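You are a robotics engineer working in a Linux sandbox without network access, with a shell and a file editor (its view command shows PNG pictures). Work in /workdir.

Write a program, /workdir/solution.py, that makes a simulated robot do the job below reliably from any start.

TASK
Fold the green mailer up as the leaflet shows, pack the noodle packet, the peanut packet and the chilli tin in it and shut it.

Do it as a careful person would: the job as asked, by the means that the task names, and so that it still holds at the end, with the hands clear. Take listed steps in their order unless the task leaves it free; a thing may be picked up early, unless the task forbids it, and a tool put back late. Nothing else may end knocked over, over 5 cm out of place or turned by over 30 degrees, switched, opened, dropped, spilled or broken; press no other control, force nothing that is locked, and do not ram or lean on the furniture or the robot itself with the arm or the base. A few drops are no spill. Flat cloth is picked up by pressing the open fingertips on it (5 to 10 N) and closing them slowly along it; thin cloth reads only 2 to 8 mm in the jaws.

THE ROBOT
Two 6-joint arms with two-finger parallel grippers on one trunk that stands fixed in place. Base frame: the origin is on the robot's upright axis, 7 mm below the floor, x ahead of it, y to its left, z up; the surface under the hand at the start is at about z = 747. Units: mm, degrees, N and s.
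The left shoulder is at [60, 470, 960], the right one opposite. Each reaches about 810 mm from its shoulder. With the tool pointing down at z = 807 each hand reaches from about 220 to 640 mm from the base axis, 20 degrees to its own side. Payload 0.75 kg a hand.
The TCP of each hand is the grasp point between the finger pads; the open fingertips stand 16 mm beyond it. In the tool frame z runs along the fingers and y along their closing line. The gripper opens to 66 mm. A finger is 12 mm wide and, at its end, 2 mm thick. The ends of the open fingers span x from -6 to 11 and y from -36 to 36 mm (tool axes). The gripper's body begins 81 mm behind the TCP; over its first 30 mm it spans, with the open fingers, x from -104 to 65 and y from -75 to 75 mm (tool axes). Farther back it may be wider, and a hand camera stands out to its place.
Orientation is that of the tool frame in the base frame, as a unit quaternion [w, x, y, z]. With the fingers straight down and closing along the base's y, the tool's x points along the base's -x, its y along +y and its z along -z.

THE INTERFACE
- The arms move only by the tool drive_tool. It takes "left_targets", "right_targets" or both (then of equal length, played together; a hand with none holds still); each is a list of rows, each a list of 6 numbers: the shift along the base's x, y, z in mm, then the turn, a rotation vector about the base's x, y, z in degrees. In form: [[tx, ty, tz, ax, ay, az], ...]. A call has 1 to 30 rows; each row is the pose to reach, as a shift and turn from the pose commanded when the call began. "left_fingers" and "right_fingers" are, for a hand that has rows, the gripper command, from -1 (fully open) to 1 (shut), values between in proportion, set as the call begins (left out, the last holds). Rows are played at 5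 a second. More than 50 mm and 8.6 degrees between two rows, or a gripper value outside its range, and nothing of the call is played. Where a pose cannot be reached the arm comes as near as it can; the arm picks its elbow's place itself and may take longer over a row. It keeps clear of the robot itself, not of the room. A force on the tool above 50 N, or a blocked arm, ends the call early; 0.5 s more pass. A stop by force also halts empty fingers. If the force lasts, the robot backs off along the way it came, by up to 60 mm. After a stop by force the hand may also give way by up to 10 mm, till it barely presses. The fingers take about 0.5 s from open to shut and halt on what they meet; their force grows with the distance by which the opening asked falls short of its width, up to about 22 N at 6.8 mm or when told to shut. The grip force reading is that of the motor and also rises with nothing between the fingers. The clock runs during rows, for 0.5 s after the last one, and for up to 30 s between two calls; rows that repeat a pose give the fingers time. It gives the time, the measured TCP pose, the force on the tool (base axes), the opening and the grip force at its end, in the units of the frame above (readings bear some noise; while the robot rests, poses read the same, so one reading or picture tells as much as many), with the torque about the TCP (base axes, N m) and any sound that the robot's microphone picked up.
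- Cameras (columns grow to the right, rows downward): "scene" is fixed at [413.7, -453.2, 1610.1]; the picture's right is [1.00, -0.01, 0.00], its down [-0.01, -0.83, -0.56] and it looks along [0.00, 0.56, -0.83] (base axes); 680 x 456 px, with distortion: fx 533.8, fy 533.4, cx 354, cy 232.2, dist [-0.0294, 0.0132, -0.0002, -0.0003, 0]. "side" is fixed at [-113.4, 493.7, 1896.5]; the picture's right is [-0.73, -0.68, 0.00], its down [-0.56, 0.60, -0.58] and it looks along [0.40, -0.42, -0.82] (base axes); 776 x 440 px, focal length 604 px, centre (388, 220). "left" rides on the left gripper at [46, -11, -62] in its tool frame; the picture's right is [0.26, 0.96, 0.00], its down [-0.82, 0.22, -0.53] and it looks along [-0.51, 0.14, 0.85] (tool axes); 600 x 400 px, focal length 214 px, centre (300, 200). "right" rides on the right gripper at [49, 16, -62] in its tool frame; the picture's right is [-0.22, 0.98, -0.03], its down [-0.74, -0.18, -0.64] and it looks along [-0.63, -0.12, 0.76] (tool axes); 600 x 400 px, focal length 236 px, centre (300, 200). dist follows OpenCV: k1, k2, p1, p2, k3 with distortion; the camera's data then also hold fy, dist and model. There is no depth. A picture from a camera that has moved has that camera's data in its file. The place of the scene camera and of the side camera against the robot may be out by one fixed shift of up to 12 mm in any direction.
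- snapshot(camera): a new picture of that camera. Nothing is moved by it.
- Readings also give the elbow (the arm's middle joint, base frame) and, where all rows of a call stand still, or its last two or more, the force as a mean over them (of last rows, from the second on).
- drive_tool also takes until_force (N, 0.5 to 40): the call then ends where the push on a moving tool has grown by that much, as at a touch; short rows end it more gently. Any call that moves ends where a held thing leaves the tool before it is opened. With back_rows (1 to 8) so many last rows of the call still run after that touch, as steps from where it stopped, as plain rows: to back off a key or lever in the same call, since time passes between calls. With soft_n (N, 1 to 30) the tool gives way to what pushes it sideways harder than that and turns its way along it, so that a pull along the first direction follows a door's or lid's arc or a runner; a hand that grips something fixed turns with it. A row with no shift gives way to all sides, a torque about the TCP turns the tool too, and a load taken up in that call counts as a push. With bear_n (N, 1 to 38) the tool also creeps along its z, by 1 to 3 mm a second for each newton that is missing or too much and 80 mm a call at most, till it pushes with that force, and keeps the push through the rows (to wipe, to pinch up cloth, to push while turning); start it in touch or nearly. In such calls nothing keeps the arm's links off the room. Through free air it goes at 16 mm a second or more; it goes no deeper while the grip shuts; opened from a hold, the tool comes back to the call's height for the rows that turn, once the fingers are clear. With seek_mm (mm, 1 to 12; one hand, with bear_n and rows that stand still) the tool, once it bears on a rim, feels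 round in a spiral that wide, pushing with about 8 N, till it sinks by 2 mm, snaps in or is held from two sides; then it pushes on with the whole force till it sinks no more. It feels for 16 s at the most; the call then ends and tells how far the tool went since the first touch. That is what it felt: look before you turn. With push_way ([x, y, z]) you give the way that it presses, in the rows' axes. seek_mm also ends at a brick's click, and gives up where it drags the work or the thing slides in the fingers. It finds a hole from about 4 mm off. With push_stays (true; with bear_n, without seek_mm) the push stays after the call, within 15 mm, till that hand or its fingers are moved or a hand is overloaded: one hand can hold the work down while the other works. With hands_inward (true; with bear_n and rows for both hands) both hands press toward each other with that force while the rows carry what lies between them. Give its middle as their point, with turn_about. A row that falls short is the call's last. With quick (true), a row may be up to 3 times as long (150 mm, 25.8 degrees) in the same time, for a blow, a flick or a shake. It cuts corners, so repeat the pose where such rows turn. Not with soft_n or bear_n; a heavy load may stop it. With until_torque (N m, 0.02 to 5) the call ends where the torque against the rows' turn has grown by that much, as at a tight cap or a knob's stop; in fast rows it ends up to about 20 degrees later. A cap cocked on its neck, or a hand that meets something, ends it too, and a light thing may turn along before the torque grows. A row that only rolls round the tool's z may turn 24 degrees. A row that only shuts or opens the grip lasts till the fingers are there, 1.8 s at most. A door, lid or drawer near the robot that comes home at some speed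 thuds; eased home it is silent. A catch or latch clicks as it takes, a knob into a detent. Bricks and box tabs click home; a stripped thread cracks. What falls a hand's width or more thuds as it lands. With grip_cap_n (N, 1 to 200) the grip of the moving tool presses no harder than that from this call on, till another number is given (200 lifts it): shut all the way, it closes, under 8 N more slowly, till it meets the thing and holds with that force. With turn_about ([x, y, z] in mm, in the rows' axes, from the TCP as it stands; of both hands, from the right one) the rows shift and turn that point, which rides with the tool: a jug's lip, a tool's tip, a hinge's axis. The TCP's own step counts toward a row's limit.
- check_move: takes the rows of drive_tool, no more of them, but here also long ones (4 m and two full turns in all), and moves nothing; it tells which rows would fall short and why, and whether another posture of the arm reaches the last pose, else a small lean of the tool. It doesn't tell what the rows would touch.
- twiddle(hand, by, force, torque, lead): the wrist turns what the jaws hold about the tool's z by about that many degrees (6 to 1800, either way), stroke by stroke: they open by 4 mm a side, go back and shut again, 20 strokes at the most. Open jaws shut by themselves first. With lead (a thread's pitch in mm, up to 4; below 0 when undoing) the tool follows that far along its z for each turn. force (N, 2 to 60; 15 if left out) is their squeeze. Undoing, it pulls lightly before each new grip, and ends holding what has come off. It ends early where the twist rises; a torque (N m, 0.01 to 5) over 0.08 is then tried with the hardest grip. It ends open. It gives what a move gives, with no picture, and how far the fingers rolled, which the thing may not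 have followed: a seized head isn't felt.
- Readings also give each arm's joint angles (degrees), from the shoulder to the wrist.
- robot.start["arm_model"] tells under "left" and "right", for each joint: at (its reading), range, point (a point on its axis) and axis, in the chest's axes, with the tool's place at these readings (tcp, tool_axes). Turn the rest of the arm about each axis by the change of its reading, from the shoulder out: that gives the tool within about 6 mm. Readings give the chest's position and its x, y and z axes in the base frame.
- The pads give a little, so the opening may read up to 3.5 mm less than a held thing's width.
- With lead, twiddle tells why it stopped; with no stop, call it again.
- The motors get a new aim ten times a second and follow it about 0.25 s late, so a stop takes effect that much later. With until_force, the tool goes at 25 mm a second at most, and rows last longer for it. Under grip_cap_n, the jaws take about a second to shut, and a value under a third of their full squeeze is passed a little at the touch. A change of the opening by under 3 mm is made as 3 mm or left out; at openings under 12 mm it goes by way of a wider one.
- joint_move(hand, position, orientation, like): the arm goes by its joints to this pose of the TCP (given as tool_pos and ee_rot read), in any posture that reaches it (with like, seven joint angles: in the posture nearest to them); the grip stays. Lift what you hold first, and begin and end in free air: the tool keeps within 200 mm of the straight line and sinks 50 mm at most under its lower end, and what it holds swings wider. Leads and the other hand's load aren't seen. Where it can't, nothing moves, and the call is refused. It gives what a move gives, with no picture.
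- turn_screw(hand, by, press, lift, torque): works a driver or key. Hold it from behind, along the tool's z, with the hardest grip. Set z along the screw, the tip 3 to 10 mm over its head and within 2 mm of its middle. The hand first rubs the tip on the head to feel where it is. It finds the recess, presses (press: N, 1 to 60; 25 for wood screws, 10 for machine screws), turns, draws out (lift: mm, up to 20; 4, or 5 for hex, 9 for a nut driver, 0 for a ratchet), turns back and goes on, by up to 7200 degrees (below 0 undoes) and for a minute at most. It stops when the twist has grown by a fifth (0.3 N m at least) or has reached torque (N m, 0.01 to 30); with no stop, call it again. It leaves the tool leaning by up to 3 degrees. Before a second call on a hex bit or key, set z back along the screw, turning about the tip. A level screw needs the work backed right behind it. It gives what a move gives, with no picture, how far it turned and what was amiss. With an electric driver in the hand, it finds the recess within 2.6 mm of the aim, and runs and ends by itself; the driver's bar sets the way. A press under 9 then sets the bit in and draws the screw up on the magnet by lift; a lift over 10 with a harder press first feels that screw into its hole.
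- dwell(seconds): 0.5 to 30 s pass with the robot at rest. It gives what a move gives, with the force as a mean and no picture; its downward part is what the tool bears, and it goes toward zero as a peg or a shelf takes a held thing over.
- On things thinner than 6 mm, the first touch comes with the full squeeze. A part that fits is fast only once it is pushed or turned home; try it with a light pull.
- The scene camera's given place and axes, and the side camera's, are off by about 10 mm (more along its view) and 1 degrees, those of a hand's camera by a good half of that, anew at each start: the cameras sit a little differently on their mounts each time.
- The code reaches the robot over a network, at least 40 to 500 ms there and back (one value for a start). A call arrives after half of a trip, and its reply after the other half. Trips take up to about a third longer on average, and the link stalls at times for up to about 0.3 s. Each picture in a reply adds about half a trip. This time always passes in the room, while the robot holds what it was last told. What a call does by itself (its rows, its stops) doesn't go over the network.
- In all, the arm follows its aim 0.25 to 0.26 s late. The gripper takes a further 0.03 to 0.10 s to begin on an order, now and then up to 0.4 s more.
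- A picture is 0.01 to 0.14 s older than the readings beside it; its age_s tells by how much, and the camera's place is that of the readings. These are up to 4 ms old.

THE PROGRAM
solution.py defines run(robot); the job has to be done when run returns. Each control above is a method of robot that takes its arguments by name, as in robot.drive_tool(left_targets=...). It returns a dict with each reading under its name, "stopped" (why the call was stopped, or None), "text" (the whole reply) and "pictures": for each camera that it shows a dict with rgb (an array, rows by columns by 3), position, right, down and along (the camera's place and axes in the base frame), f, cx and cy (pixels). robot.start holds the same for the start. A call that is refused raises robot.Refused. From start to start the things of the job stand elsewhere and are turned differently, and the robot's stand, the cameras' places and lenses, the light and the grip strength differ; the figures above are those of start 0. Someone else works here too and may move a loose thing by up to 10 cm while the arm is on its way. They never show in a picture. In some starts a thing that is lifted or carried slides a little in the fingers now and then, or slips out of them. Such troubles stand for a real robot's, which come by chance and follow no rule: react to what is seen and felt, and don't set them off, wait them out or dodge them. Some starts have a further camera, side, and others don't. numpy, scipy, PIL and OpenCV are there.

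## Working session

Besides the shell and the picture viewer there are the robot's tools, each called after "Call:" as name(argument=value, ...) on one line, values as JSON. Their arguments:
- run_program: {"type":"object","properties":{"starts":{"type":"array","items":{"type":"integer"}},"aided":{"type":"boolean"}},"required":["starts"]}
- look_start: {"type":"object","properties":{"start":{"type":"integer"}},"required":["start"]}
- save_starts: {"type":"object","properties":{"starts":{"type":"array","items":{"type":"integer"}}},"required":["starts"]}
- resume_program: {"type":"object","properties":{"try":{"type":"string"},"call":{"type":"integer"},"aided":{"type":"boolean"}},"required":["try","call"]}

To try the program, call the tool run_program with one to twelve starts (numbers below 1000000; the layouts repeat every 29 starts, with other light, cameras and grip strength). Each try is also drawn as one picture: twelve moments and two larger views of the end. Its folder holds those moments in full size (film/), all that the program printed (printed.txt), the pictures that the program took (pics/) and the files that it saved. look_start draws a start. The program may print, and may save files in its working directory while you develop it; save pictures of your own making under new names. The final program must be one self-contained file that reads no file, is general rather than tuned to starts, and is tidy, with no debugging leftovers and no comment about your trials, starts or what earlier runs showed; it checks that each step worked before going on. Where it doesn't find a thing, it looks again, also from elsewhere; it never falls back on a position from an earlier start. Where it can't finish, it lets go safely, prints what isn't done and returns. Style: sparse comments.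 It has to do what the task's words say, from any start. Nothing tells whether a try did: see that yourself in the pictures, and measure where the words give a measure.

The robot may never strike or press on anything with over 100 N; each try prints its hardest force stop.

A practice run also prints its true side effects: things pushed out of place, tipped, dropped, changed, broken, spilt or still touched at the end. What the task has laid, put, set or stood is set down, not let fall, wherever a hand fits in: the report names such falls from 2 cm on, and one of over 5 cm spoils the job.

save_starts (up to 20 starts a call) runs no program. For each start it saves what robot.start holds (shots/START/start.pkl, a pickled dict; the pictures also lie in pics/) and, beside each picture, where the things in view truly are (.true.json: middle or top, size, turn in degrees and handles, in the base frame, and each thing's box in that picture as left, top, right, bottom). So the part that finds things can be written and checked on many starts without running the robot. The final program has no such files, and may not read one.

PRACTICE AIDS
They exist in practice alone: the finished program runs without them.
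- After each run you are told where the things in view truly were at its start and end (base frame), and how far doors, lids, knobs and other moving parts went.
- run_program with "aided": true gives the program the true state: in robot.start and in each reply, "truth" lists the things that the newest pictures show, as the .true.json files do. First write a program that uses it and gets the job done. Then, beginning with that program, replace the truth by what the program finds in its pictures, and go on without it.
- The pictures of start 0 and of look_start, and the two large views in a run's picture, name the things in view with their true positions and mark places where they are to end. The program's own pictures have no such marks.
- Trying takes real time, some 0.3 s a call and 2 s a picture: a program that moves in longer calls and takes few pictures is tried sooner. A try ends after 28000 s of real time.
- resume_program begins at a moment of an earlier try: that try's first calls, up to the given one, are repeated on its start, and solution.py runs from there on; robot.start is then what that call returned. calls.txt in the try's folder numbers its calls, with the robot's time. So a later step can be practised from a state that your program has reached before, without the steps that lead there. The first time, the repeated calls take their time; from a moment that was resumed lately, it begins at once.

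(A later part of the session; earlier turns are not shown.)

```bash
cd /workdir && cat dev/lab.py dev/steps.py
```

```text
import numpy as np,pickle,time
from motion import *
from vis import *
np.set_printoptions(precision=1,suppress=True,linewidth=200)
NAMES={'front wall':'front','back wall':'back','lid':'lid','tuck flap':'tuck'}
for a,n in(('left','L'),('right','R')):
    for k,v in{'outer wall':'outer','wall top':'top','inner wall':'inner','front ear':'fear','back ear':'bear','lid wing':'wing'}.items():NAMES[a+' '+k]=v+n
def tstate(tr):
    A={};M=None
    for t in tr or []:
        if t['name']=='green mailer':M=t
        elif t['name'][13:] in NAMES and 'now' in t:A[NAMES[t['name'][13:]]]=t['now']
    return M,A
def lean(az,tilt):
    return rot(Z,az)@np.array([np.sin(np.radians(tilt)),0,-np.cos(np.radians(tilt))])
def ori(az,tilt,roll):
    """fingers point toward azimuth az, tilt from vertical. roll 0: block on the upper side, hand camera beneath, closing line level"""
    return rot(Z,az)@rot(Y,-tilt)@rot(Z,roll)@np.diag([-1.,1,-1])
class Lab(Body):
    def __init__(s,robot,run='/workdir/runs/004_start0'):
        st,_=pickle.load(open(run+'/log.pkl','rb'))
        super().__init__(robot,{'arm_model':st['arm_model']})
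        s.x=np.load(run+'/cal.npy');s.arms['left'].offset=s.x[4:10];s.arms['right'].offset=s.x[16:22]
        s.log=[];s.dy={'left':0,'right':0};s.locate();s.t0=time.time()
    def locate(s):
        M,_=tstate(s.reply.get('truth'));s.Rm=rot(Z,M['yaw']+90+s.x[3]);s.tm=np.array(M['centre'])+s.x[:3]
    def P(s,u,v,z,R): return s.Rm@[u,v,z]+s.tm,s.Rm@R
    def take(s,r):
        super().take(r)
        ex={k:v for k,v in r.items() if not k.startswith(('left_','right_','chest','text','time','truth','pictures','stops so','stopped in')) and 'joints allow' not in k and v}
        if ex:print('  !',ex)
    def rep(s,tag='',hs=SIDES):
        M,A=tstate(s.reply.get('truth'));o=f"{tag:8s} #{s.robot._n if isinstance(s.robot._n,int) else ''}"
        for h in hs:
            a=s.arms[h];d=s.dy[h];p,R=a.pose();pa,Ra,_=a.aim();p=p+R[:,1]*d;e=(p-pa-Ra[:,1]*d)@s.Rm;p=(p-s.tm)@s.Rm
            o+=f" {h[0]}{p} e{e} F{(a.force@s.Rm).round().astype(int)} L{(a.load(Y*s.dy[h])@s.Rm).round().astype(int)} w{a.width:.0f}"
        if M:o+=f" M{np.array(M['centre']).astype(int)} {M['yaw']:.0f}/{M['tilt']:.0f}"
        print(o,' '.join(f'{k}={v:.0f}' for k,v in sorted(A.items()) if abs(v)>.9))
    def snap(s,*cs):
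        for c in cs:
            r=s.robot.snapshot(camera=c);s.log.append(('pic',c,r['pictures'][c],s.reply,r.get('truth')));s.reply={**s.reply,'truth':r.get('truth')}
    def save(s): pickle.dump((s.robot.start,s.log),open('log.pkl','wb'));print('real',round(time.time()-s.t0))
    def F(s,u,v,z,R,dy=0,dx=0,f=(0,0,0)):
        p,R=s.P(u,v,z,R);o=R[:,1]*dy+R[:,0]*dx;f=s.Rm@f;return p-o,R,np.r_[f,np.cross(o,f)]
    def ang(s,*names):
        A=tstate(s.reply.get('truth'))[1];return '/'.join(f"{A.get(n,np.nan):.0f}" for n in names)
    def rel(s,h,dy=0):
        M,_=tstate(s.reply.get('truth'));p,R=s.arms[h].pose()
        return (p+R[:,1]*dy-np.array(M['centre'])-s.x[:3])@rot(Z,M['yaw']+90+s.x[3])
c=lambda t:np.cos(np.radians(t));s=lambda t:np.sin(np.radians(t));tn=lambda t:np.tan(np.radians(t))
U,V=X,Y
def T(tu,tv,closing):
    """fingers point down and toward +u by tu, toward +v by tv"""
    return frame(rot(X,tv)@rot(Y,-tu)@-Z,np.array(closing,float))
def wrench(pose,f,at=np.zeros(3)): return (pose[0],pose[1],np.r_[f,np.cross(pose[1]@at,f)])
def follow(b,h,steps,dy=0,f=0,chunk=2,every=0,fmax=25,grips=None,names=()):
    """steps: (point, R, normal) in the mailer frame"""
    a=b.arms[h];at=Y*dy;b.dy[h]=dy;out=[]
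    for i in range(0,len(steps),chunk):
        part=steps[i:i+chunk]
        r=b.move({h:[b.F(*p,R,dy,f=f*np.array(n)) for p,R,n in part]},step=12,grips=grips);grips=None
        n=b.Rm@part[-1][2];pt=lambda pose:pose[0]+pose[1]@at
        soft=n@(pt(a.tip_at(a.q_aim+a.give(a.q_aim,wrench(a.aim(),n,at)[2])))-pt(a.aim()));e=n@(pt(a.aim())-pt(a.pose()))
        out.append(f"{b.ang(*names)}:{f+e/soft:.0f}N{e:+.0f}");f=float(np.clip(f+.8*e/soft,0,fmax))
        if r:break
    print('  ',' '.join(out));return f
def hold(b,h,u,v,R,w=50,f=26,z=5.5):
    b.move({h:[b.F(u,v,25,R),b.F(u,v,z+3,R)]},grips={h:w});b.move({h:[b.F(u,v,z,R,f=(0,0,-k)) for k in(0,f/4,f*.6,f)]});b.dy[h]=0;b.locate()
def up(b,h,d):
    p,R=b.arms[h].pose();b.move({h:[(p+b.Rm@np.array(k,float),R) for k in d]})
def drag(b,h,x,y,yaw,f=9):
    p,R=b.arms[h].pose();b.locate();d=yaw-logm(b.Rm)[2];t=np.array([x,y,b.tm[2]])
    b.move({h:[wrench((b.tm+(t-b.tm)*k+rot(Z,d*k)@(p-b.tm),rot(Z,d*k)@R),-f*Z) for k in np.linspace(0,1,12)]})
    if type(b.robot).__name__=='Mock':M=tstate(b.reply['truth'])[0];M['centre'][:2]=x,y;M['yaw']=yaw-90
    b.locate()
def ready(b,h,poses,rise=0):
    a=b.arms[h];best=None
    q0,_=a.solve(*poses[0][:2]);flip=q0+a.offset;flip[[3,5]]-=180*np.sign(flip[[3,5]]);flip[4]*=-1
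    for k,seed in enumerate((q0,flip-a.offset)):
        q=seed;room=99;pitch=99
        for p0,p1 in zip(poses[:1]+poses,poses):
            for p,R,_ in between(p0,p1,30,8):
                q1,r=a.solve(p,R,q);room=min(room,r,50-np.abs(q1-q).max());q=q1;pitch=min(pitch,abs(q[4]))
        if best is None or (best[0]<10 and room>best[0]):best=(room,seed,k,pitch)
    if best[0]<8 or best[3]<12:print('   ready',h,'room %.0f pitch %.0f'%(best[0],best[3]))
    if best[2] or np.abs(best[1]-a.q)[3:].max()>120:
        sg=1 if h=='left' else -1;qp,_=a.solve(np.array([350,440*sg,900.]),ori(0,0,0))
        for q in(a.q_aim,best[1]):
            q=np.r_[qp[:3],q[3:]];b.jump(h,a.tip_at(q),q)
    elif rise:
        p,R=a.pose();z=b.tm[2]+rise+60
        if p[2]<z:b.jump(h,(np.r_[p[:2],z],R))
        b.jump(h,(np.r_[poses[0][0][:2],z],poses[0][1]),best[1])
    b.jump(h,poses[0],best[1])
def brace(b,h,f):
    p,R,w=b.arms[h].aim();return (p,R,np.r_[(b.Rm@np.array(f,float))[:2],w[2],0,0,0])
def mark(b,name):
    pickle.dump({h:(a.q_cmd,a.q_aim,a.push,a.lead) for h,a in b.arms.items()},open(f'mark_{name}.pkl','wb'));print('MARK',name,b.robot._n)
def resume(b,run,name):
    import glob
    for h,v in pickle.load(open(glob.glob(f'/workdir/runs/{run}*/mark_{name}.pkl')[0],'rb')).items():
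        a=b.arms[h];a.q_cmd,a.q_aim,a.push,a.lead=v
        if type(b.robot).__name__=='Mock':b.robot.q[h]=v[0].copy();b.robot.qr[h]=v[1].copy();a.q=v[1].copy()
from lab import *
def wall_pose(sg,th,r,e,delta,phi):
    """contact on the outer face of the right ear, e along the ear from its crease (below 0: on the wall)"""
    rr=np.array([sg*c(th),0,s(th)]);n=np.array([-sg*s(th),0,c(th)]);ee=-V*c(delta)+n*s(delta);m=V*s(delta)+n*c(delta)
    p=np.array([sg*56.5,-90,0])+r*rr+(e*ee-1.6*m if e>0 else -e*V-1.6*n)
    return p,frame(-(ee*c(phi)+rr*s(phi)),m),n
def enter(b,sg):
    F=b.F;R=ori(90,55,-90);dy=-33;u=80*sg;b.dy['right']=dy;name='bearR' if sg>0 else 'fearR'
    def arc(t,r,f=0): return F(u,-90-r*c(t),r*s(t),R,dy,f=(0,f*c(t),-f*s(t)))
    for N in(10,10,12):
        b.move({'right':[arc(15,62),arc(5,60),arc(.2,58)]},step=8,grips={'right':66})
        b.move({'right':[arc(.2,55),arc(.2,52,1),arc(.2,52,N/2),arc(.2,52,N),arc(.2,52,N),arc(.2,52,N)]+[arc(t,52,N) for t in (3,8,14,20,24)]+[arc(20,52,N/2),arc(15,62)]});b.rep('free',['right']);b.locate()
        if float(b.ang(name))>1.5:break
    b.move({'right':[arc(2,62),arc(.5,57),arc(.5,46,3)]},step=5);b.rep('under',['right'])
CARRY=((0,26,42,12,0),(0,30,34,24,0),(3,36,22,35,0),(8,42,10,35,3),(14,46,0,33,6),(20,47,-8,28,9),(26,47,-8,24,12),(32,47,-8,21,14),(38,47,-8,18,16),(44,47,-8,15,17),(50,47,-8,12,18),(56,47,-8,8,19),(62,47,-8,4,20),(68,47,-8,0,20),(74,47,-8,-4,20),(80,47,-8,-8,20))
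def carry(sg):
    out=[]
    for th,r,e,d,phi in CARRY:
        p,_,n=wall_pose(sg,th,r,e,d,phi);out.append((p,wall_pose(sg,th,r,e,max(d,35-th),phi)[1],n))
    return out
def top_fork(th,r,v=-20,phi=90):
    p,R,n=wall_pose(-1,th,r,-90-v,0,phi);return (*(p+1.6*n),R)
def rehold(b,h,u,v,R,w=66,f=20):
    up(b,h,[(0,0,15)]);hold(b,h,u,v,R,w,f)
def low(b,u,v,z,az,tilt=50,f=(0,0,0)):return b.F(u,v,z,ori(az,tilt,-90),-33,f=f)
def free_strip(b):
    a=b.arms['right'];E=-224.6;b.dy['right']=-33
    def L(z,d,N=0,D=0,t=25):return low(b,0,E+d,z,90,t,(0,N,-D))
    b.move({'right':[L(6,-6),L(0,-5),L(-1.3,-5,0,1),L(-1.3,-5,0,3)]},step=8,grips={'right':66})
    b.play({'right':a.joints_along([L(-1.3,-3,2,3),L(-1.3,-1,4,3),L(-1.3,0,6,3),L(-1.3,0,7,3),L(-1.3,0,7,3),L(-1.3,0,6,1),L(6,0,5),L(16,1,5),L(26,2.6,5),L(30,0,0),L(30,-10,0)])});b.rep('freed',['right']);b.locate()
def scoop(b,u):
    b.move({'right':[low(b,u,-236,20,90),low(b,u,-233,0,90)]},step=15)
    b.move({'right':[low(b,u,-232,-.5,90,f=(0,0,-3)),low(b,u,-214,-.5,90,f=(0,3,-2)),low(b,u,-208,12,90)]},step=4);b.rep('under',['right'])
OTHER={'left':'right','right':'left'}
def prise(b,h,piv,az,r0,top=34,N=8,tilt=6,roll=-90):
    a=b.arms[h];o=OTHER[h];dy=33*np.sign(roll);b.dy[h]=dy;d=rot(Z,az)@U
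    def arc(t,dr,N=0,D=0):
        e=-d*c(t)+Z*s(t)
        return b.F(*(np.r_[piv,-.5]+(r0+dr)*e),ori(az,tilt,roll),dy,f=-N*e-D*Z)
    def go(L):b.play({h:a.joints_along([arc(*x) for x in L]),o:b.arms[o].joints_along([brace(b,o,-.4*x[2]*d) for x in L])})
    b.move({h:[arc(10,6),arc(2,4),arc(0,4,0,1),arc(0,4,0,4)]},step=8,grips={h:66})
    go([(0,4-k*4,N*k,4) for k in np.linspace(.2,1,6)]+[(0,0,N,D) for D in np.linspace(4,0,10)]);b.rep('dock',[h])
    p,R=a.pose();q=(p+R[:,1]*dy-b.tm)@b.Rm;piv=np.array(piv)+((q[:2]-piv)@d[:2]+r0)*d[:2]
    go([(t,0,N) for t in[0,.7,1.4,2.5,4]+list(range(7,top+1,3))]+[(top,0,N*.7)]*10);b.rep('prise',[h])
    go([(top-4,0,N*.5),(top-8,0,N*.2),(top-10,4,0),(top-10,10,0)]);b.rep('let',[h]);b.locate()
def need(b,name,lo):
    if type(b.robot).__name__!='Mock' and not float(b.ang(name))>=lo:b.save();raise SystemExit(f'abort {name} {b.ang(name)}')
def free_strip(b,h='right',cap=4):
    a=b.arms[h];sg=1 if h=='left' else -1;b.dy[h]=-33;N=1.5*cap
    def L(t,N=0,D=0,dr=4):
        e=sg*V*c(t)+Z*s(t);return low(b,*(sg*V*(134.6+dr)+90*e),-90*sg,10,-N*e-D*Z)
    def go(S,**k):b.play({h:a.joints_along([L(*x) for x in S])},**k);b.rep('prise',[h])
    b.move({h:[L(6),L(1.5),L(0,0,1),L(0,0,3)]},step=8,grips={h:66})
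    go([(0,2,D) for D in (3,2,1,1,1,3,6,9,12,12)],grips={h:20},grip_cap_n=2)
    go([(0,N,D) for D in (12,10,8,6,4,3,2)]+[(t,N) for t in(0,.5,1,2,3,5,7,10,13,16,19,22,25,28,30,30,30,30,30,30,30)],grips={h:20},grip_cap_n=cap)
    go([(30,0),(28,0,0,12)],grips={h:66},grip_cap_n=200);b.locate()
```

```bash
cd /workdir && cat dev/vis.py dev/geo.py solution.py tools/mock.py
```

```text
import cv2
import numpy as np
from kin import *

CARD = 3.2
HALF_U, HALF_V, WALL = 56.5, 93.3, 63.0


def _mirror(half):
    return half + [(u, -v) for u, v in half[::-1]]


def _panels():
    """name: (parent, point on the crease, way in which the panel lies from it, outline on the flat blank)"""
    out = {
        "base": (None, (0, 0), (1, 0), _mirror([(-56.5, 93.3), (56.5, 93.3)])),
        "front": ("base", (-56.5, 0), (-1, 0), _mirror([(-56.5, 90.5), (-119.4, 90.5), (-119.4, 11), (-111.6, 8), (-108.6, 2)])),
        "back": ("base", (56.5, 0), (1, 0), _mirror([(56.5, 90.5), (119.5, 90.5)])),
        "lid": ("back", (119.5, 0), (1, 0), _mirror([(119.5, 83), (229.7, 83)])),
        "tuck": ("lid", (228.7, 0), (1, 0), _mirror([(228.7, 77.4), (266, 77.4), (276.5, 74.2), (283, 67.7), (286.3, 58)])),
    }
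    ear = [(59.5, 90), (58, 138), (61, 142.1), (101.3, 142.4), (115.9, 117), (117.4, 90)]
    wing = [(122, 82), (124, 93), (132.2, 106.8), (146.6, 121.3), (168.3, 136.1), (203.8, 136.1), (223, 82)]
    for s, n in ((1, "L"), (-1, "R")):
        def side(points, k=1):
            return [(k * u, s * v) for u, v in points]
        out["outer" + n] = ("base", (0, s * 93.3), (0, s), side([(-58, 93.3), (-58, 157), (58, 157), (58, 93.3)]))
        out["top" + n] = ("outer" + n, (0, s * 156.3), (0, s), side([(-53.6, 156.3), (-53.6, 163.2), (53.6, 163.2), (53.6, 156.3)]))
        out["inner" + n] = ("top" + n, (0, s * 163.2), (0, s), side([(-53.6, 163.2), (-50.7, 224.6), (50.7, 224.6), (53.6, 163.2)]))
        out["fear" + n] = ("front", (0, s * 90), (0, s), side(ear, -1))
        out["bear" + n] = ("back", (0, s * 90), (0, s), side(ear))
        out["wing" + n] = ("lid", (0, s * 82), (0, s), side(wing))
    return out


PANELS = _panels()


def panel_frames(angles):
    frames = {}
    for name, (parent, pivot, way, _) in PANELS.items():
        if parent is None:
            frames[name] = (np.eye(3), np.zeros(3))
            continue
        R0, t0 = frames[parent]
        R = rot((way[1], -way[0], 0), angles.get(name, 0.0))
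        p = np.array([*pivot, 0.0])
        frames[name] = (R0 @ R, t0 + R0 @ (p - R @ p))
    return frames


def _edge_samples(gap=5.0):
    rows = []
    for i, (_, _, _, poly) in enumerate(PANELS.values()):
        poly = np.array(poly, float)
        nxt = np.roll(poly, -1, 0)
        turn = np.sign(np.sum(poly[:, 0] * nxt[:, 1] - poly[:, 1] * nxt[:, 0]))
        for e, (a, b) in enumerate(zip(poly, nxt)):
            n = int(np.linalg.norm(b - a) / gap)
            t = unit(b - a)
            for k in range(n):
                rows.append([i, *(a + (b - a) * (k + 0.5) / n), 0, *t, 0, turn * t[1], -turn * t[0], 0, e])
    rows = np.array(rows)
    return rows[:, 0].astype(int), rows[:, 1:4], rows[:, 4:7], rows[:, 7:10], rows[:, 10].astype(int)


S_PANEL, S_POINT, S_ALONG, S_OUT, S_EDGE = _edge_samples()


class Picture:
    def __init__(self, data):
        self.rgb = np.asarray(data["rgb"], np.uint8)
        self.p = np.array(data["position"], float)
        self.R = Rot.from_matrix(np.array([data["right"], data["down"], data["along"]], float).T).as_matrix()
        self.f = np.array([data["f"], data.get("fy", data["f"])], float)
        self.c = np.array([data["cx"], data["cy"]], float) - 0.5
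        self.dist = np.array(data["dist"], float) if data.get("dist") is not None else None
        self.h, self.w = self.rgb.shape[:2]
        self.smooth = cv2.GaussianBlur(self.rgb.astype(np.float32), (0, 0), 0.7)
        lg = np.log(self.smooth + 6)
        chroma = np.dstack([lg[..., 1] - lg[..., 0], lg[..., 1] - lg[..., 2]])
        bright = self.smooth.min(2)
        grey = (bright > 0.6 * np.percentile(bright, 95)) & (self.smooth.max(2) < 250) & (np.abs(chroma).max(2) < 0.33)
        self.cast = np.median(chroma[grey], 0) if grey.sum() > 500 else np.zeros(2)
        self.chroma = (chroma - self.cast).astype(np.float32)
        self.green = np.minimum(self.chroma[..., 0], self.chroma[..., 1] * 1.3)

    def pixels(self, local):
        xy = local[..., :2] / np.maximum(local[..., 2:], 5.0)
        if self.dist is not None:
            k1, k2, p1, p2, k3 = self.dist
            x, y = xy[..., 0], xy[..., 1]
            r2 = np.minimum(x * x + y * y, 2.0)
            k = 1 + r2 * (k1 + r2 * (k2 + r2 * k3))
            xy = np.stack([x * k + 2 * p1 * x * y + p2 * (r2 + 2 * x * x), y * k + p1 * (r2 + 2 * y * y) + 2 * p2 * x * y], -1)
        return xy * self.f + self.c


def sample(image, px):
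    px = px.astype(np.float32)
    return cv2.remap(image, px[..., 0], px[..., 1], cv2.INTER_LINEAR, borderMode=cv2.BORDER_REPLICATE)


def silhouette(pic, R, t, angles):
    """R, t take the mailer's frame to the camera's."""
    frames = list(panel_frames(angles).values())
    Rs = np.array([R @ f[0] for f in frames])
    ts = np.array([R @ f[1] + t for f in frames])
    mask = np.zeros((pic.h, pic.w), np.uint8)
    for Rp, tp, (_, _, _, poly) in zip(Rs, ts, PANELS.values()):
        px = pic.pixels(np.c_[poly, np.zeros(len(poly))] @ Rp.T + tp)
        cv2.fillPoly(mask, [np.round(np.clip(px, -8000, 8000) * 8).astype(np.int32)], 1, shift=3)
    Rk = Rs[S_PANEL]
    P = np.einsum("nij,nj->ni", Rk, S_POINT) + ts[S_PANEL]
    px = pic.pixels(P)
    along = pic.pixels(P + np.einsum("nij,nj->ni", Rk, S_ALONG)) - px
    n = np.c_[along[:, 1], -along[:, 0]] / (np.linalg.norm(along, axis=1, keepdims=True) + 1e-9)
    n *= np.sign(np.sum(n * (pic.pixels(P + np.einsum("nij,nj->ni", Rk, S_OUT)) - px), 1, keepdims=True))
    face = np.sign(np.sum(n * (pic.pixels(P + Rk[:, :, 2]) - px), 1)) * CARD / 2
    px = pic.pixels(P + Rk[:, :, 2] * face[:, None])
    ok = (P[:, 2] > 25) & (px > 3).all(1) & (px < [pic.w - 4, pic.h - 4]).all(1)
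    scale = pic.f[0] / np.maximum(P[:, 2:], 25)
    for d in (np.full_like(scale, 2.0), np.maximum(4.5, 5 * scale)):
        ok &= sample(mask, (px + n * d)[None])[0] == 0
    idx = np.flatnonzero(ok)
    return idx, face[idx], px[idx], n[idx], mask


def find_edges(pic, px, n, reach):
    """The distance along each normal to the nearest place where green ends (nan if none)."""
    s = np.arange(-reach - 4, reach + 4.1, 0.5)
    line = px[:, None] + n[:, None] * s[None, :, None]
    green = sample(pic.green, line)
    colour = sample(pic.smooth, line)
    step = np.zeros(green.shape)
    step[:, 1:-1] = (colour[:, 2:] - colour[:, :-2]) @ np.array([0.4, 0.3, 0.3])
    inside, outside = np.roll(green, 6, 1), np.roll(green, -6, 1)
    red_in, red_out = np.roll(colour[..., 0], 6, 1), np.roll(colour[..., 0], -6, 1)
    good = (inside > 0.15) & (outside < 0.5 * inside) & (red_out > 1.25 * red_in)
    good &= (step >= np.roll(step, 1, 1)) & (step > np.roll(step, -1, 1)) & (step > 0.12 * (red_out - red_in))
    good[:, :8] = good[:, -8:] = False
    k = np.argmin(np.where(good, np.abs(s), 1e9), 1).clip(1, len(s) - 2)
    i = np.arange(len(px))
    a, b, c = step[i, k - 1], step[i, k], step[i, k + 1]
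    return np.where(good[i, k], s[k] + 0.25 * (a - c) / np.minimum(a - 2 * b + c, -1e-6), np.nan)
"""offline clearance checks and drawing"""
import cv2, numpy as np
from scipy.spatial import ConvexHull
from motion import *
from vis import PANELS, panel_frames
def box(x,y,z): return [(a,b,c) for a in x for b in y for c in z]
_c={}
def parts(w,side='right'):
    key=(round(w),side)
    if key in _c:return _c[key]
    P={}
    for s,n in((1,'f+'),(-1,'f-')):
        h=w/2
        P[n]=box((-2,9),(s*h,s*(h+2.5)),(15.5,))+box((-19,26),(s*h,s*(h+20)),(-35,))+box((-25,32),(s*h,s*(h+20)),(-50,-75))
    P['rail']=box((-25,38),(-75,75),(-75,-100))
    P['block']=box((-112,-60),(-21,21),(-92,-145))+box((-30,),(-21,21),(-110,-145))
    cy=16 if side=='right' else -11
    P['cam']=box((34,65),(cy-18,cy+18),(-52,-88))
    P['motor']=box((-32,32),(-32,32),(-100,-225))
    out={}
    for n,v in P.items():
        v=np.array(v,float)-TIP;H=ConvexHull(v)
        pts=[v]
        for a,b,c in H.simplices:
            for i,j in((a,b),(b,c),(a,c)):
                k=int(np.linalg.norm(v[i]-v[j])/8)+2;pts.append(np.linspace(v[i],v[j],k))
        out[n]=(v,H.simplices,np.unique(H.equations.round(5),axis=0),np.unique(np.vstack(pts).round(1),axis=0))
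    _c[key]=out;return out
def dist(pts,pose,w,side):
    L=(pts-pose[0])@pose[1]
    return {n:(L@e[:,:3].T+e[:,3]).max(1).min() for n,(v,_,e,_) in parts(w,side).items()}
def cloud(pose,w,side): return np.vstack([p[3] for p in parts(w,side).values()])@pose[1].T+pose[0]
def _pp():
    o={}
    for n,(_,_,_,poly) in PANELS.items():
        poly=np.array(poly,np.float32);lo,hi=poly.min(0),poly.max(0)
        g=[(a,b) for a in np.arange(lo[0],hi[0],4) for b in np.arange(lo[1],hi[1],4) if cv2.pointPolygonTest(poly,(float(a),float(b)),False)>0]
        for a,b in zip(poly,np.roll(poly,-1,0)):g+=list(np.linspace(a,b,int(np.linalg.norm(a-b)/2)+2))
        o[n]=np.c_[np.array(g),np.zeros(len(g))]
    return o
PP=_pp()
def check(hands,angles,lim=8):
    """hands {side:(pose,w)} in the mailer frame"""
    out=[];F=panel_frames(angles)
    for s,(pose,w) in hands.items():
        for n,(R,t) in F.items():
            for k,d in dist(PP[n]@R.T+t,pose,w,s).items():
                if d-1.6<lim:out.append(f'{s[0]}.{k}-{n}:{d-1.6:.0f}')
        for k,p in parts(w,s).items():
            z=(p[0]@pose[1].T+pose[0])[:,2].min()+1.6
            if z<lim:out.append(f'{s[0]}.{k}-table:{z:.0f}')
    if len(hands)==2:
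        d=dist(cloud(*hands['left'],'left'),*hands['right'],'right');k=min(d,key=d.get)
        if d[k]<30:out.append(f'HANDS r.{k}:{d[k]:.0f}')
    return ' '.join(out)
def draw(hands,angles,az=-120,el=30,size=330,scale=.62,centre=(20,0,70),text=''):
    d=-np.array([np.cos(np.radians(el))*np.cos(np.radians(az)),np.cos(np.radians(el))*np.sin(np.radians(az)),np.sin(np.radians(el))])
    r=unit(np.cross(d,Z));C=np.array([r,np.cross(d,r),d])
    img=np.full((size,size,3),235,np.uint8);zb=np.full((size,size),1e9);yy,xx=np.mgrid[:size,:size]
    def poly(v,col):
        q=(v-centre)@C.T*scale+[size/2,size/2,0];n=np.cross(q-q.mean(0),np.roll(q,-1,0)-q.mean(0)).sum(0)
        if abs(n[2])<1e-6:return
        m=np.zeros((size,size),np.uint8);cv2.fillPoly(m,[np.round(q[:,:2]).astype(np.int32)],1)
        z=np.clip(q[0,2]-(n[0]*(xx-q[0,0])+n[1]*(yy-q[0,1]))/n[2],q[:,2].min(),q[:,2].max());k=(m>0)&(z<zb);zb[k]=z[k]
        img[k]=np.array(col)*(.45+.55*abs(unit(n)@unit([.3,.6,.7])))
    for i,(n,(R,t)) in enumerate(panel_frames(angles).items()):
        p=np.array(PANELS[n][3]);poly(np.c_[p,np.zeros(len(p))]@R.T+t,(70+i%3*25,170+i%2*30,70))
    for s,(pose,w) in hands.items():
        for n,(v,tri,_,_) in parts(w,s).items():
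            for t in tri:poly(v[t]@pose[1].T+pose[0],(220,120,90) if s=='left' else (90,110,230))
    cv2.putText(img,text,(3,14),0,.45,(0,0,0));return img
def sheet(imgs,name,cols=4):
    imgs=list(imgs)+[np.zeros_like(imgs[0])]*(-len(imgs)%cols)
    cv2.imwrite(name,np.vstack([np.hstack(imgs[i:i+cols]) for i in range(0,len(imgs),cols)]))
import pickle
_st=pickle.load(open('/workdir/shots/0/start.pkl','rb'));CH={s:Chain(_st,s) for s in SIDES}
def joints(side,poses,boxpose,w=0,show=True):
    Rm=rot(Z,boxpose[2]);tm=np.array([*boxpose[:2],749.]);q=np.array([0,0,90,0,90,0.]);out=[]
    for p,R in poses:
        pw,Rw=Rm@p+tm,Rm@R;q,m=CH[side].ik(pw-Rw@TIP,Rw,q);C=cloud((pw,Rw),w,side)
        out.append((q,m,np.maximum(C[:,0]-183,C[:,2]-839).min()))
        if show:print('   ',q.round().astype(int),'room %.0f platform %.0f'%out[-1][1:])
    return out
import sys; sys.path.insert(0,'/workdir/dev')
from steps import *
def run(robot):
    b=Lab(robot);P=b.P;F=b.F;a=b.arms['right'];l=b.arms['left'];R=['right']
    H=ori(-80,43,0)
    b.jump('left',F(15,20,50,H));hold(b,'left',15,20,H,66,9);drag(b,'left',405,-100,5)
    rehold(b,'left',0,68,H,50)
    ready(b,'right',[low(b,0,-240,40,90,10),low(b,0,-230,0,90),low(b,-35,-205,14,45),low(b,-102,-60,4,60)]);b.snap('right')
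    free_strip(b);scoop(b,-20);need(b,'outerR',2)
    b.move({'right':[low(b,-20,-190,50,90)]+[low(b,-20,-190,50,90)]*10+[low(b,-20,-208,8,90)]},step=15);b.rep('set',R)
    rehold(b,'left',0,125,H);mark(b,'door')
    for w in((-35,-205,14,45),(-42,-128,14,45),(-92,-112,14,50),(-102,-70,12,55,45),(-102,-60,4,55,45)):
        b.move({'right':[low(b,*w)]},step=10);b.rep('slide',R)
    b.snap('right');rehold(b,'left',5,68,H,50)
    def fw(t,r=46,f=0):return low(b,-56.5-r*c(t)-1.6*s(t),-60,r*s(t)-1.6*c(t),55-t*.1,45,f=(f*s(t),0,f*c(t)))
    for t,w in((40,0),(40,1),(40,2),(40,4),(80,0),(80,1),(80,2),(80,4),(80,8)):
        b.move({'right':[fw(k) for k in np.linspace(t*.3,t,5)]+[fw(t)]*(5*w)});x=b.ang('front');need(b,'front',10)
        b.move({'right':[fw(k) for k in np.linspace(t,t*.2,5)[1:]]});print(t,w,x,b.ang('front'),end=' | ')
    print();rehold(b,'left',0,165,H)
    follow(b,'right',[(np.array([-56.5-46*c(t)-1.6*s(t),-60,46*s(t)-1.6*c(t)]),ori(55-t*.1,45,-90),np.array([s(t),0,c(t)])) for t in list(range(40,151,10))+[150]*4],-33,0,names=['front'])
    b.take(robot.dwell(seconds=4));b.rep('f150',R);b.snap('scene')
    b.move({'right':[fw(t) for t in range(140,59,-10)]});b.rep('frest',R);mark(b,'front')
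    b.move({'right':[low(b,-110,-70,90,65,45)]});ready(b,'right',[low(b,20,-240,40,90),low(b,35,-205,14,135),low(b,42,-128,14,135),low(b,84,-118,4,95)]);b.locate();scoop(b,20)
    for w in((35,-205,14,135),(42,-128,14,135),(80,-122,12,110),(84,-118,4,95)):
        b.move({'right':[low(b,*w)]},step=10);b.rep('slide',R)
    b.snap('right');mark(b,'back')
    b.save()
import sys;sys.path.insert(0,'/workdir/dev')
from kin import *
import pickle,runpy,copy,io,contextlib
class Mock:
    class Refused(Exception):pass
    def __init__(s,st):
        s.start=st;s.r=dict(st);s.ch={h:Chain(st,h) for h in('left','right')};s.q={h:s.ch[h].at.copy() for h in s.ch};s._n=0
        import motion;s.arms={h:motion.Arm(st,h) for h in s.ch};s.qr={h:s.q[h].copy() for h in s.ch}
        for h in s.ch:s.q[h]=s.q[h]-s.arms[h].sag(s.q[h])
    def to(s,h,p,R,near=None):
        q,m=s.ch[h].ik(p,R,s.q[h] if near is None else near)
        if m<0:print('LIMIT',s._n,h,q.round(),file=sys.stderr)
        if near is None and np.abs(q-s.q[h]).max()>25:print('FAST',s._n,h,s.q[h].round(),q.round(),file=sys.stderr)
        s.q[h]=q;a=s.arms[h];c=q+a.sag(q);s.qr[h]=np.clip(s.qr[h],c-a.friction,c+a.friction)
    def out(s):
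        s._n+=1
        for h in s.ch:
            p,R=s.ch[h].fk(s.qr[h]);s.r[h+'_tool_pos']=p.tolist();s.r[h+'_ee_rot']=to_quat(R);s.r[h+'_joint angles']=np.insert(s.qr[h],2,0).tolist()
        return dict(s.r)
    def joint_move(s,hand,position,orientation,like=None):
        s.to(hand,np.array(position),from_quat(orientation),np.array(like)[JOINTS]);return s.out()
    def drive_tool(s,**k):
        for h in s.ch:
            if h+'_targets' in k:
                p,R=s.ch[h].fk(s.q[h]);assert len(k[h+'_targets'])<=30
                for r in k[h+'_targets']:s.to(h,p+r[:3],expm(r[3:])@R)
                if h+'_fingers' in k:s.r[h+'_width']=33*(1-k[h+'_fingers'])
        return s.out()
    def snapshot(s,camera):return s.out()
    def dwell(s,seconds):return s.out()
if __name__=='__main__':
    import os;os.chdir('/tmp')
    st,_=pickle.load(open('/workdir/runs/004_start0/log.pkl','rb'))
    m=Mock(st)
    with contextlib.redirect_stdout(io.StringIO()): runpy.run_path('/workdir/solution.py')['run'](m)
    print('ok',m._n)
```

```bash
cd /workdir && ls runs/035_start0 runs/035_start0/film runs/035_start0/pics && cat runs/035_start0/printed.txt | cut -c1-260; cat tools/montage.py
```

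```text
runs/035_start0:
calls.txt
film
film.png
mark_door.pkl
pics
printed.txt
solution.py

runs/035_start0/film:
00_0s.png
01_8s.png
02_8s.png
03_13s.png
04_24s.png
05_30s.png
06_30s.png
07_36s.png
08_42s.png
09_47s.png
10_47s.png
11_50s.png

runs/035_start0/pics:
000_left.json
000_left.png
000_right.json
000_right.png
000_scene.json
000_scene.png
000_side.json
000_side.png
011_right.json
011_right.png
031_right.json
031_right.png
prise    #12 r[  -1.7 -232.4   -2.7] e[-1.7 -3.8 -2.8] F[ 1 -4 20] L[-1  3 -7] w49 M[ 397 -101  749] -86/0 
prise    #13 r[  -0.3 -215.2   46.4] e[-0.4  1.3  1.4] F[ 0 -6  1] L[ 2  6 -5] w39 M[ 398 -100  749] -86/0 innerR=19 topR=30
prise    #14 r[   0.2 -225.8   42.3] e[0.2 0.3 0.1] F[ 7  3 -4] L[-2 -1  2] w66 M[ 398 -100  749] -86/0 innerR=4 topR=10
under    #16 r[ -21.6 -207.7   12.2] e[-1.6  0.3  0.1] F[ 6  0 -6] L[ 2  0 -1] w66 M[ 398 -100  749] -86/0 innerR=6 outerR=2 topR=12
set      #17 r[ -20.5 -208.3    8.8] e[-0.5 -0.3  0.8] F[-5  1  4] L[0 0 0] w66 M[ 398 -100  749] -86/0 innerR=6 outerR=3 topR=12
MARK door 20
slide    #21 r[ -34.9 -204.    14.6] e[0.1 1.  0.5] F[ 4  0 -7] L[  7   3 -11] w66 M[395 -98 749] -86/0 innerR=6 outerR=4 topR=13
slide    #22 r[ -41.4 -134.4   11.3] e[ 0.5 -6.4 -2.8] F[-5 -8  3] L[0 3 2] w66 M[396 -97 756] -85/4 bearL=4 fearL=4 innerR=6 outerL=4 outerR=9 topR=12
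slide    #23 r[ -81.1 -121.    16.5] e[10.9 -9.   2.5] F[ 7 -4 -6] L[-3  6 -3] w66 M[375 -96 758] -93/6 bearL=5 fearL=5 fearR=-2 innerR=6 outerL=6 outerR=9 topR=12
slide    #24 r[-103.9  -91.2    1.9] e[ -1.9 -21.2 -10.2] F[ -9 -18   5] L[ 6 16 -7] w66 M[369 -81 749] -101/0 bearL=1 fearL=1 fearR=11 innerR=6 outerR=24 topR=12
  ! {'stopped': 'stopped in row 2 (right hand): the force on the tool passed its limit at 57 N (the readings are from after the stop); the commanded pose is now the measured one'}
slide    #25 r[-102.5  -89.     0.5] e[-0.  0.  0.] F[-2 -1 -1] L[0 0 0] w65 M[369 -80 751] -102/1 bearL=1 fearL=1 fearR=5 innerR=6 outerL=1 outerR=20 topR=14
Traceback (most recent call last):
  File "solution.py", line 17, in run
    b.move({'right':[fw(k) for k in np.linspace(t*.3,t,5)]+[fw(t)]*(5*w)});x=b.ang('front');need(b,'front',10)
    ~~~~~~^^^^^^^^^^^^^^^^^^^^^^^^^^^^^^^^^^^^^^^^^^^^^^^^^^^^^^^^^^^^^^^^
  File "/workdir/dev/motion.py", line 168, in move
    paths[s] = self.arms[s].joints_along(poses)
               ~~~~~~~~~~~~~~~~~~~~~~~~~^^^^^^^
  File "/workdir/dev/motion.py", line 86, in joints_along
    raise Stuck(f"the {self.side} hand does not reach {np.round(p)}")
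motion.Stuck: the right hand does not reach [ 307. -146.  774.]
import sys,cv2,numpy as np
def montage(files,cols,scale,out,labels=None):
    ims=[]
    for i,f in enumerate(files):
        im=cv2.imread(f) if isinstance(f,str) else f
        im=cv2.resize(im,None,fx=scale,fy=scale,interpolation=cv2.INTER_AREA if scale<1 else cv2.INTER_CUBIC)
        lab=labels[i] if labels else (f[-28:] if isinstance(f,str) else str(i))
        cv2.putText(im,lab,(3,12),0,0.42,(0,0,0),3);cv2.putText(im,lab,(3,12),0,0.42,(0,255,255),1)
        ims.append(im)
    h=max(i.shape[0] for i in ims);w=max(i.shape[1] for i in ims)
    rows=(len(ims)+cols-1)//cols
    M=np.zeros((rows*h,cols*w,3),np.uint8)
    for i,im in enumerate(ims):
        M[i//cols*h:i//cols*h+im.shape[0],i%cols*w:i%cols*w+im.shape[1]]=im
    cv2.imwrite(out,M)
if __name__=='__main__':
    montage(sys.argv[4:],int(sys.argv[2]),float(sys.argv[3]),sys.argv[1])
```

View /workdir/start0/pics/000_scene.png

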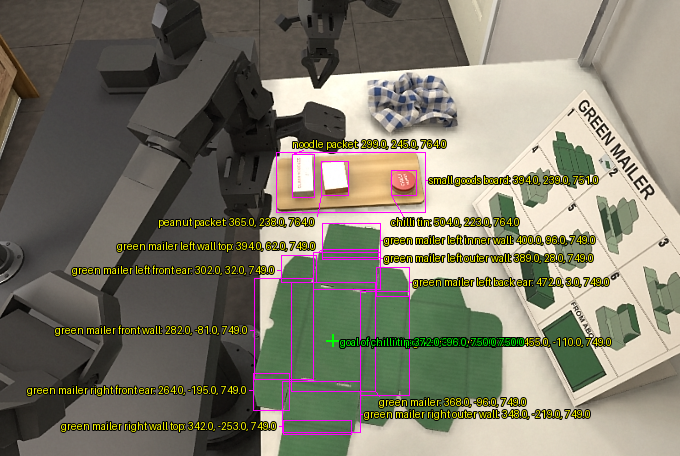

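View /workdir/runs/035_start0/film.png

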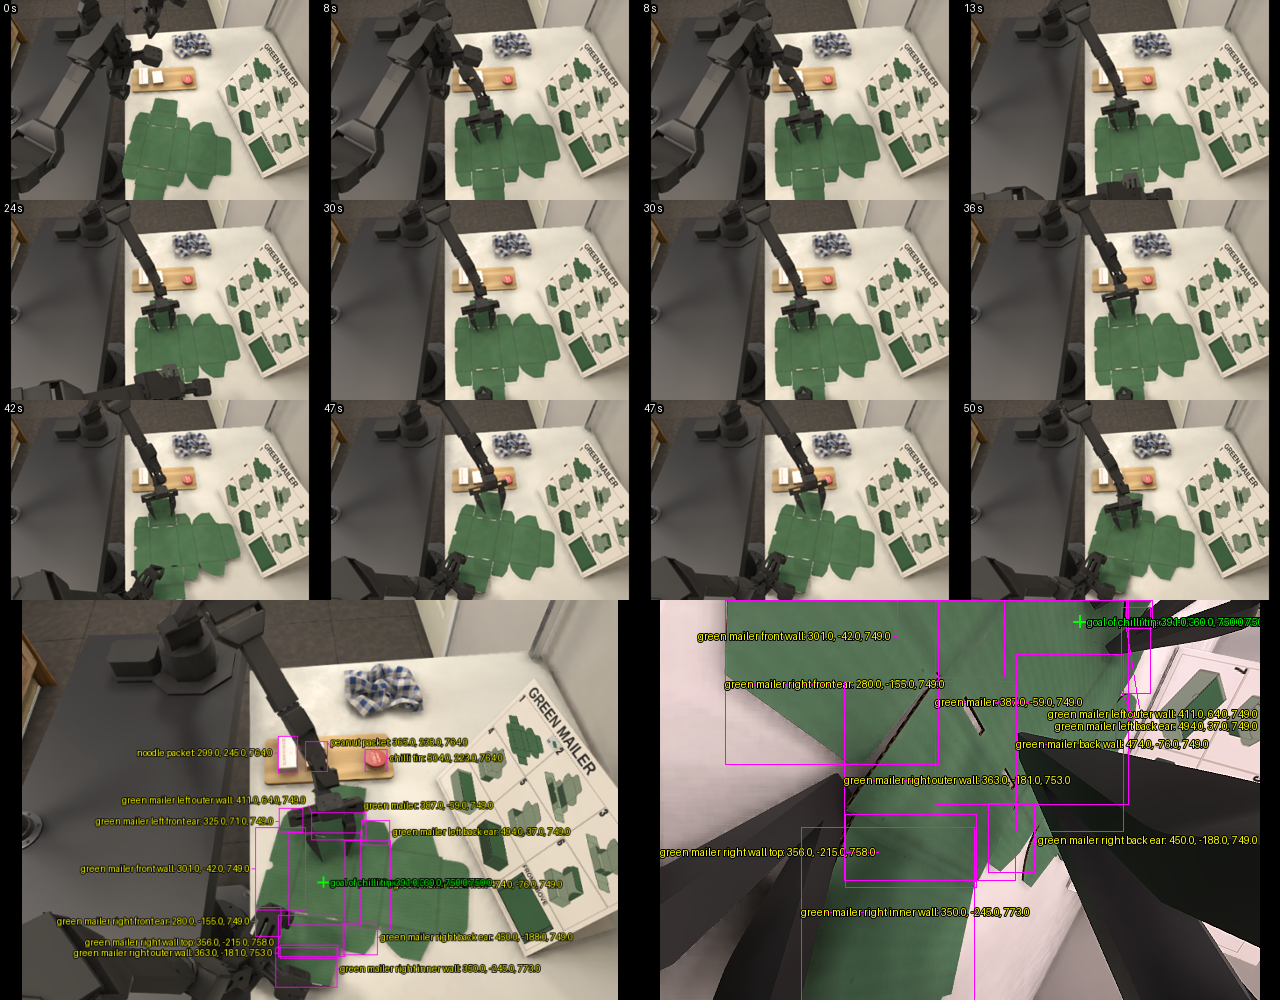

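View /workdir/view/a.png

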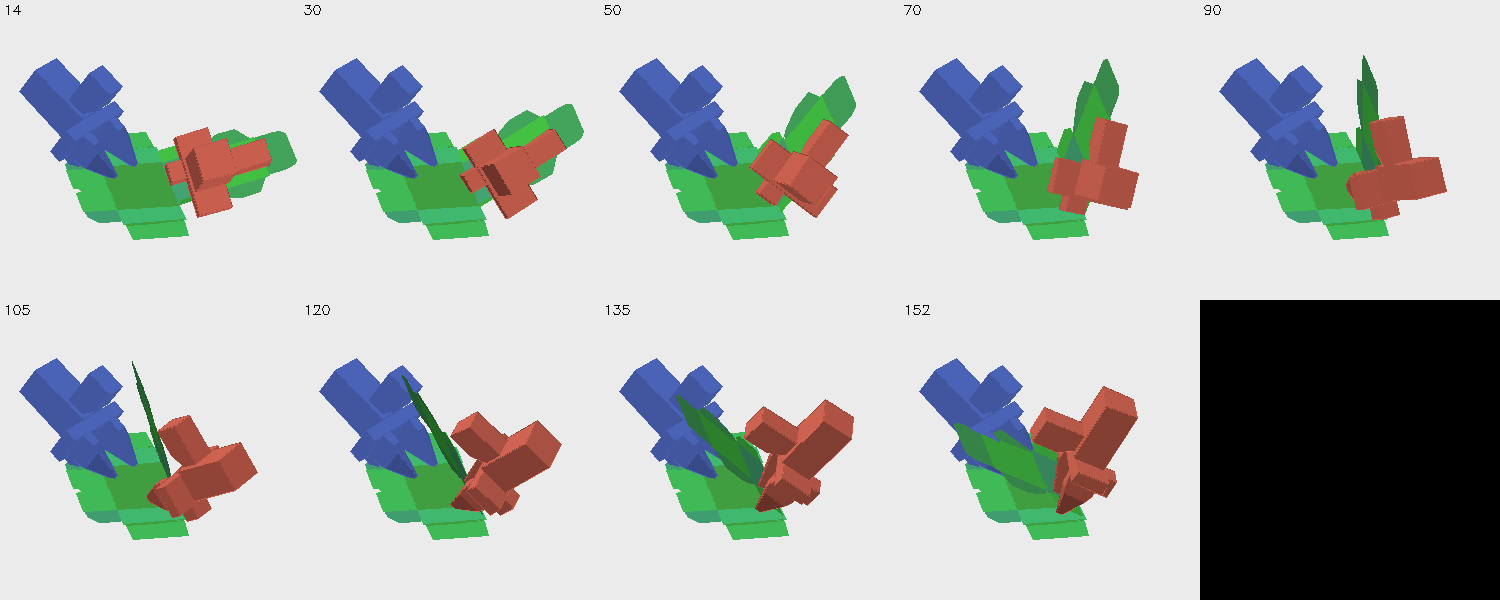

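```bash
cd /workdir && cat tools/layouts.py && python3 tools/layouts.py | head -40
```

```text
import sys,json,glob,pickle; sys.path.insert(0,'/workdir/dev')
from vis import *
def layout(n):
    T={}
    for f in glob.glob(f'/workdir/shots/{n}/pics/*.true.json'):
        d=json.load(open(f))
        for t in (d if isinstance(d,list) else [v for v in d.values() if isinstance(v,list)][0]):T[t['name']]=t
    return T
if __name__=='__main__':
    import geo
    ims=[];k=.24
    for n in range(29):
        T=layout(n);im=np.full((200,260,3),255,np.uint8)
        px=lambda p:np.round(np.c_[130-np.array(p)[...,1].ravel()*k,198-np.array(p)[...,0].ravel()*k]).astype(np.int32)
        cv2.rectangle(im,(0,int(198-183*k)),(258,200),(150,150,150),-1)
        if 'green mailer' in T:
            M=T['green mailer'];R=rot(np.eye(3)[2],M['yaw']+90)[:2,:2]
            for _,_,_,p in PANELS.values():cv2.polylines(im,[px(np.array(p)@R.T+M['centre'][:2])],True,(0,140,0))
        for nm,col in(('small goods board',(0,120,200)),('noodle packet',(0,0,0)),('peanut packet',(0,100,255)),('chilli tin',(0,0,255))):
            if nm in T:
                t=T[nm];R=rot(np.eye(3)[2],t['yaw'])[:2,:2];cv2.polylines(im,[px((np.array([[1,1],[1,-1],[-1,-1],[-1,1]])*t['size'][:2]/2)@R.T+t['centre'][:2])],True,col)
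        for y in(470,-470):
            for r in(606,745):cv2.circle(im,tuple(map(int,px([60,y])[0])),int(r*k),(255,170,170))
        cv2.putText(im,str(n),(3,14),0,.5,(0,0,0));cv2.rectangle(im,(0,0),(259,199),(0,0,0));ims.append(im)
    geo.sheet(ims,'/workdir/view/a.png',6)
    print(layout(0).keys(),layout(0)['noodle packet'])
dict_keys(['green mailer', 'noodle packet', 'green mailer inside', 'peanut packet', 'chilli tin', 'small goods board', 'green mailer front wall', 'green mailer left front ear', 'green mailer left inner wall', 'green mailer left outer wall', 'green mailer left wall top', 'green mailer right front ear', 'green mailer right outer wall', 'green mailer back wall', 'green mailer left back ear', 'green mailer right wall top']) {'name': 'noodle packet', 'centre': [299.0, 245.0, 764.0], 'size': [97.0, 43.0, 18.0], 'yaw': 94.0, 'tilt': 0, 'foot_top_z': [756.0, 773.0], 'box': [302, 64, 372, 113]}
```

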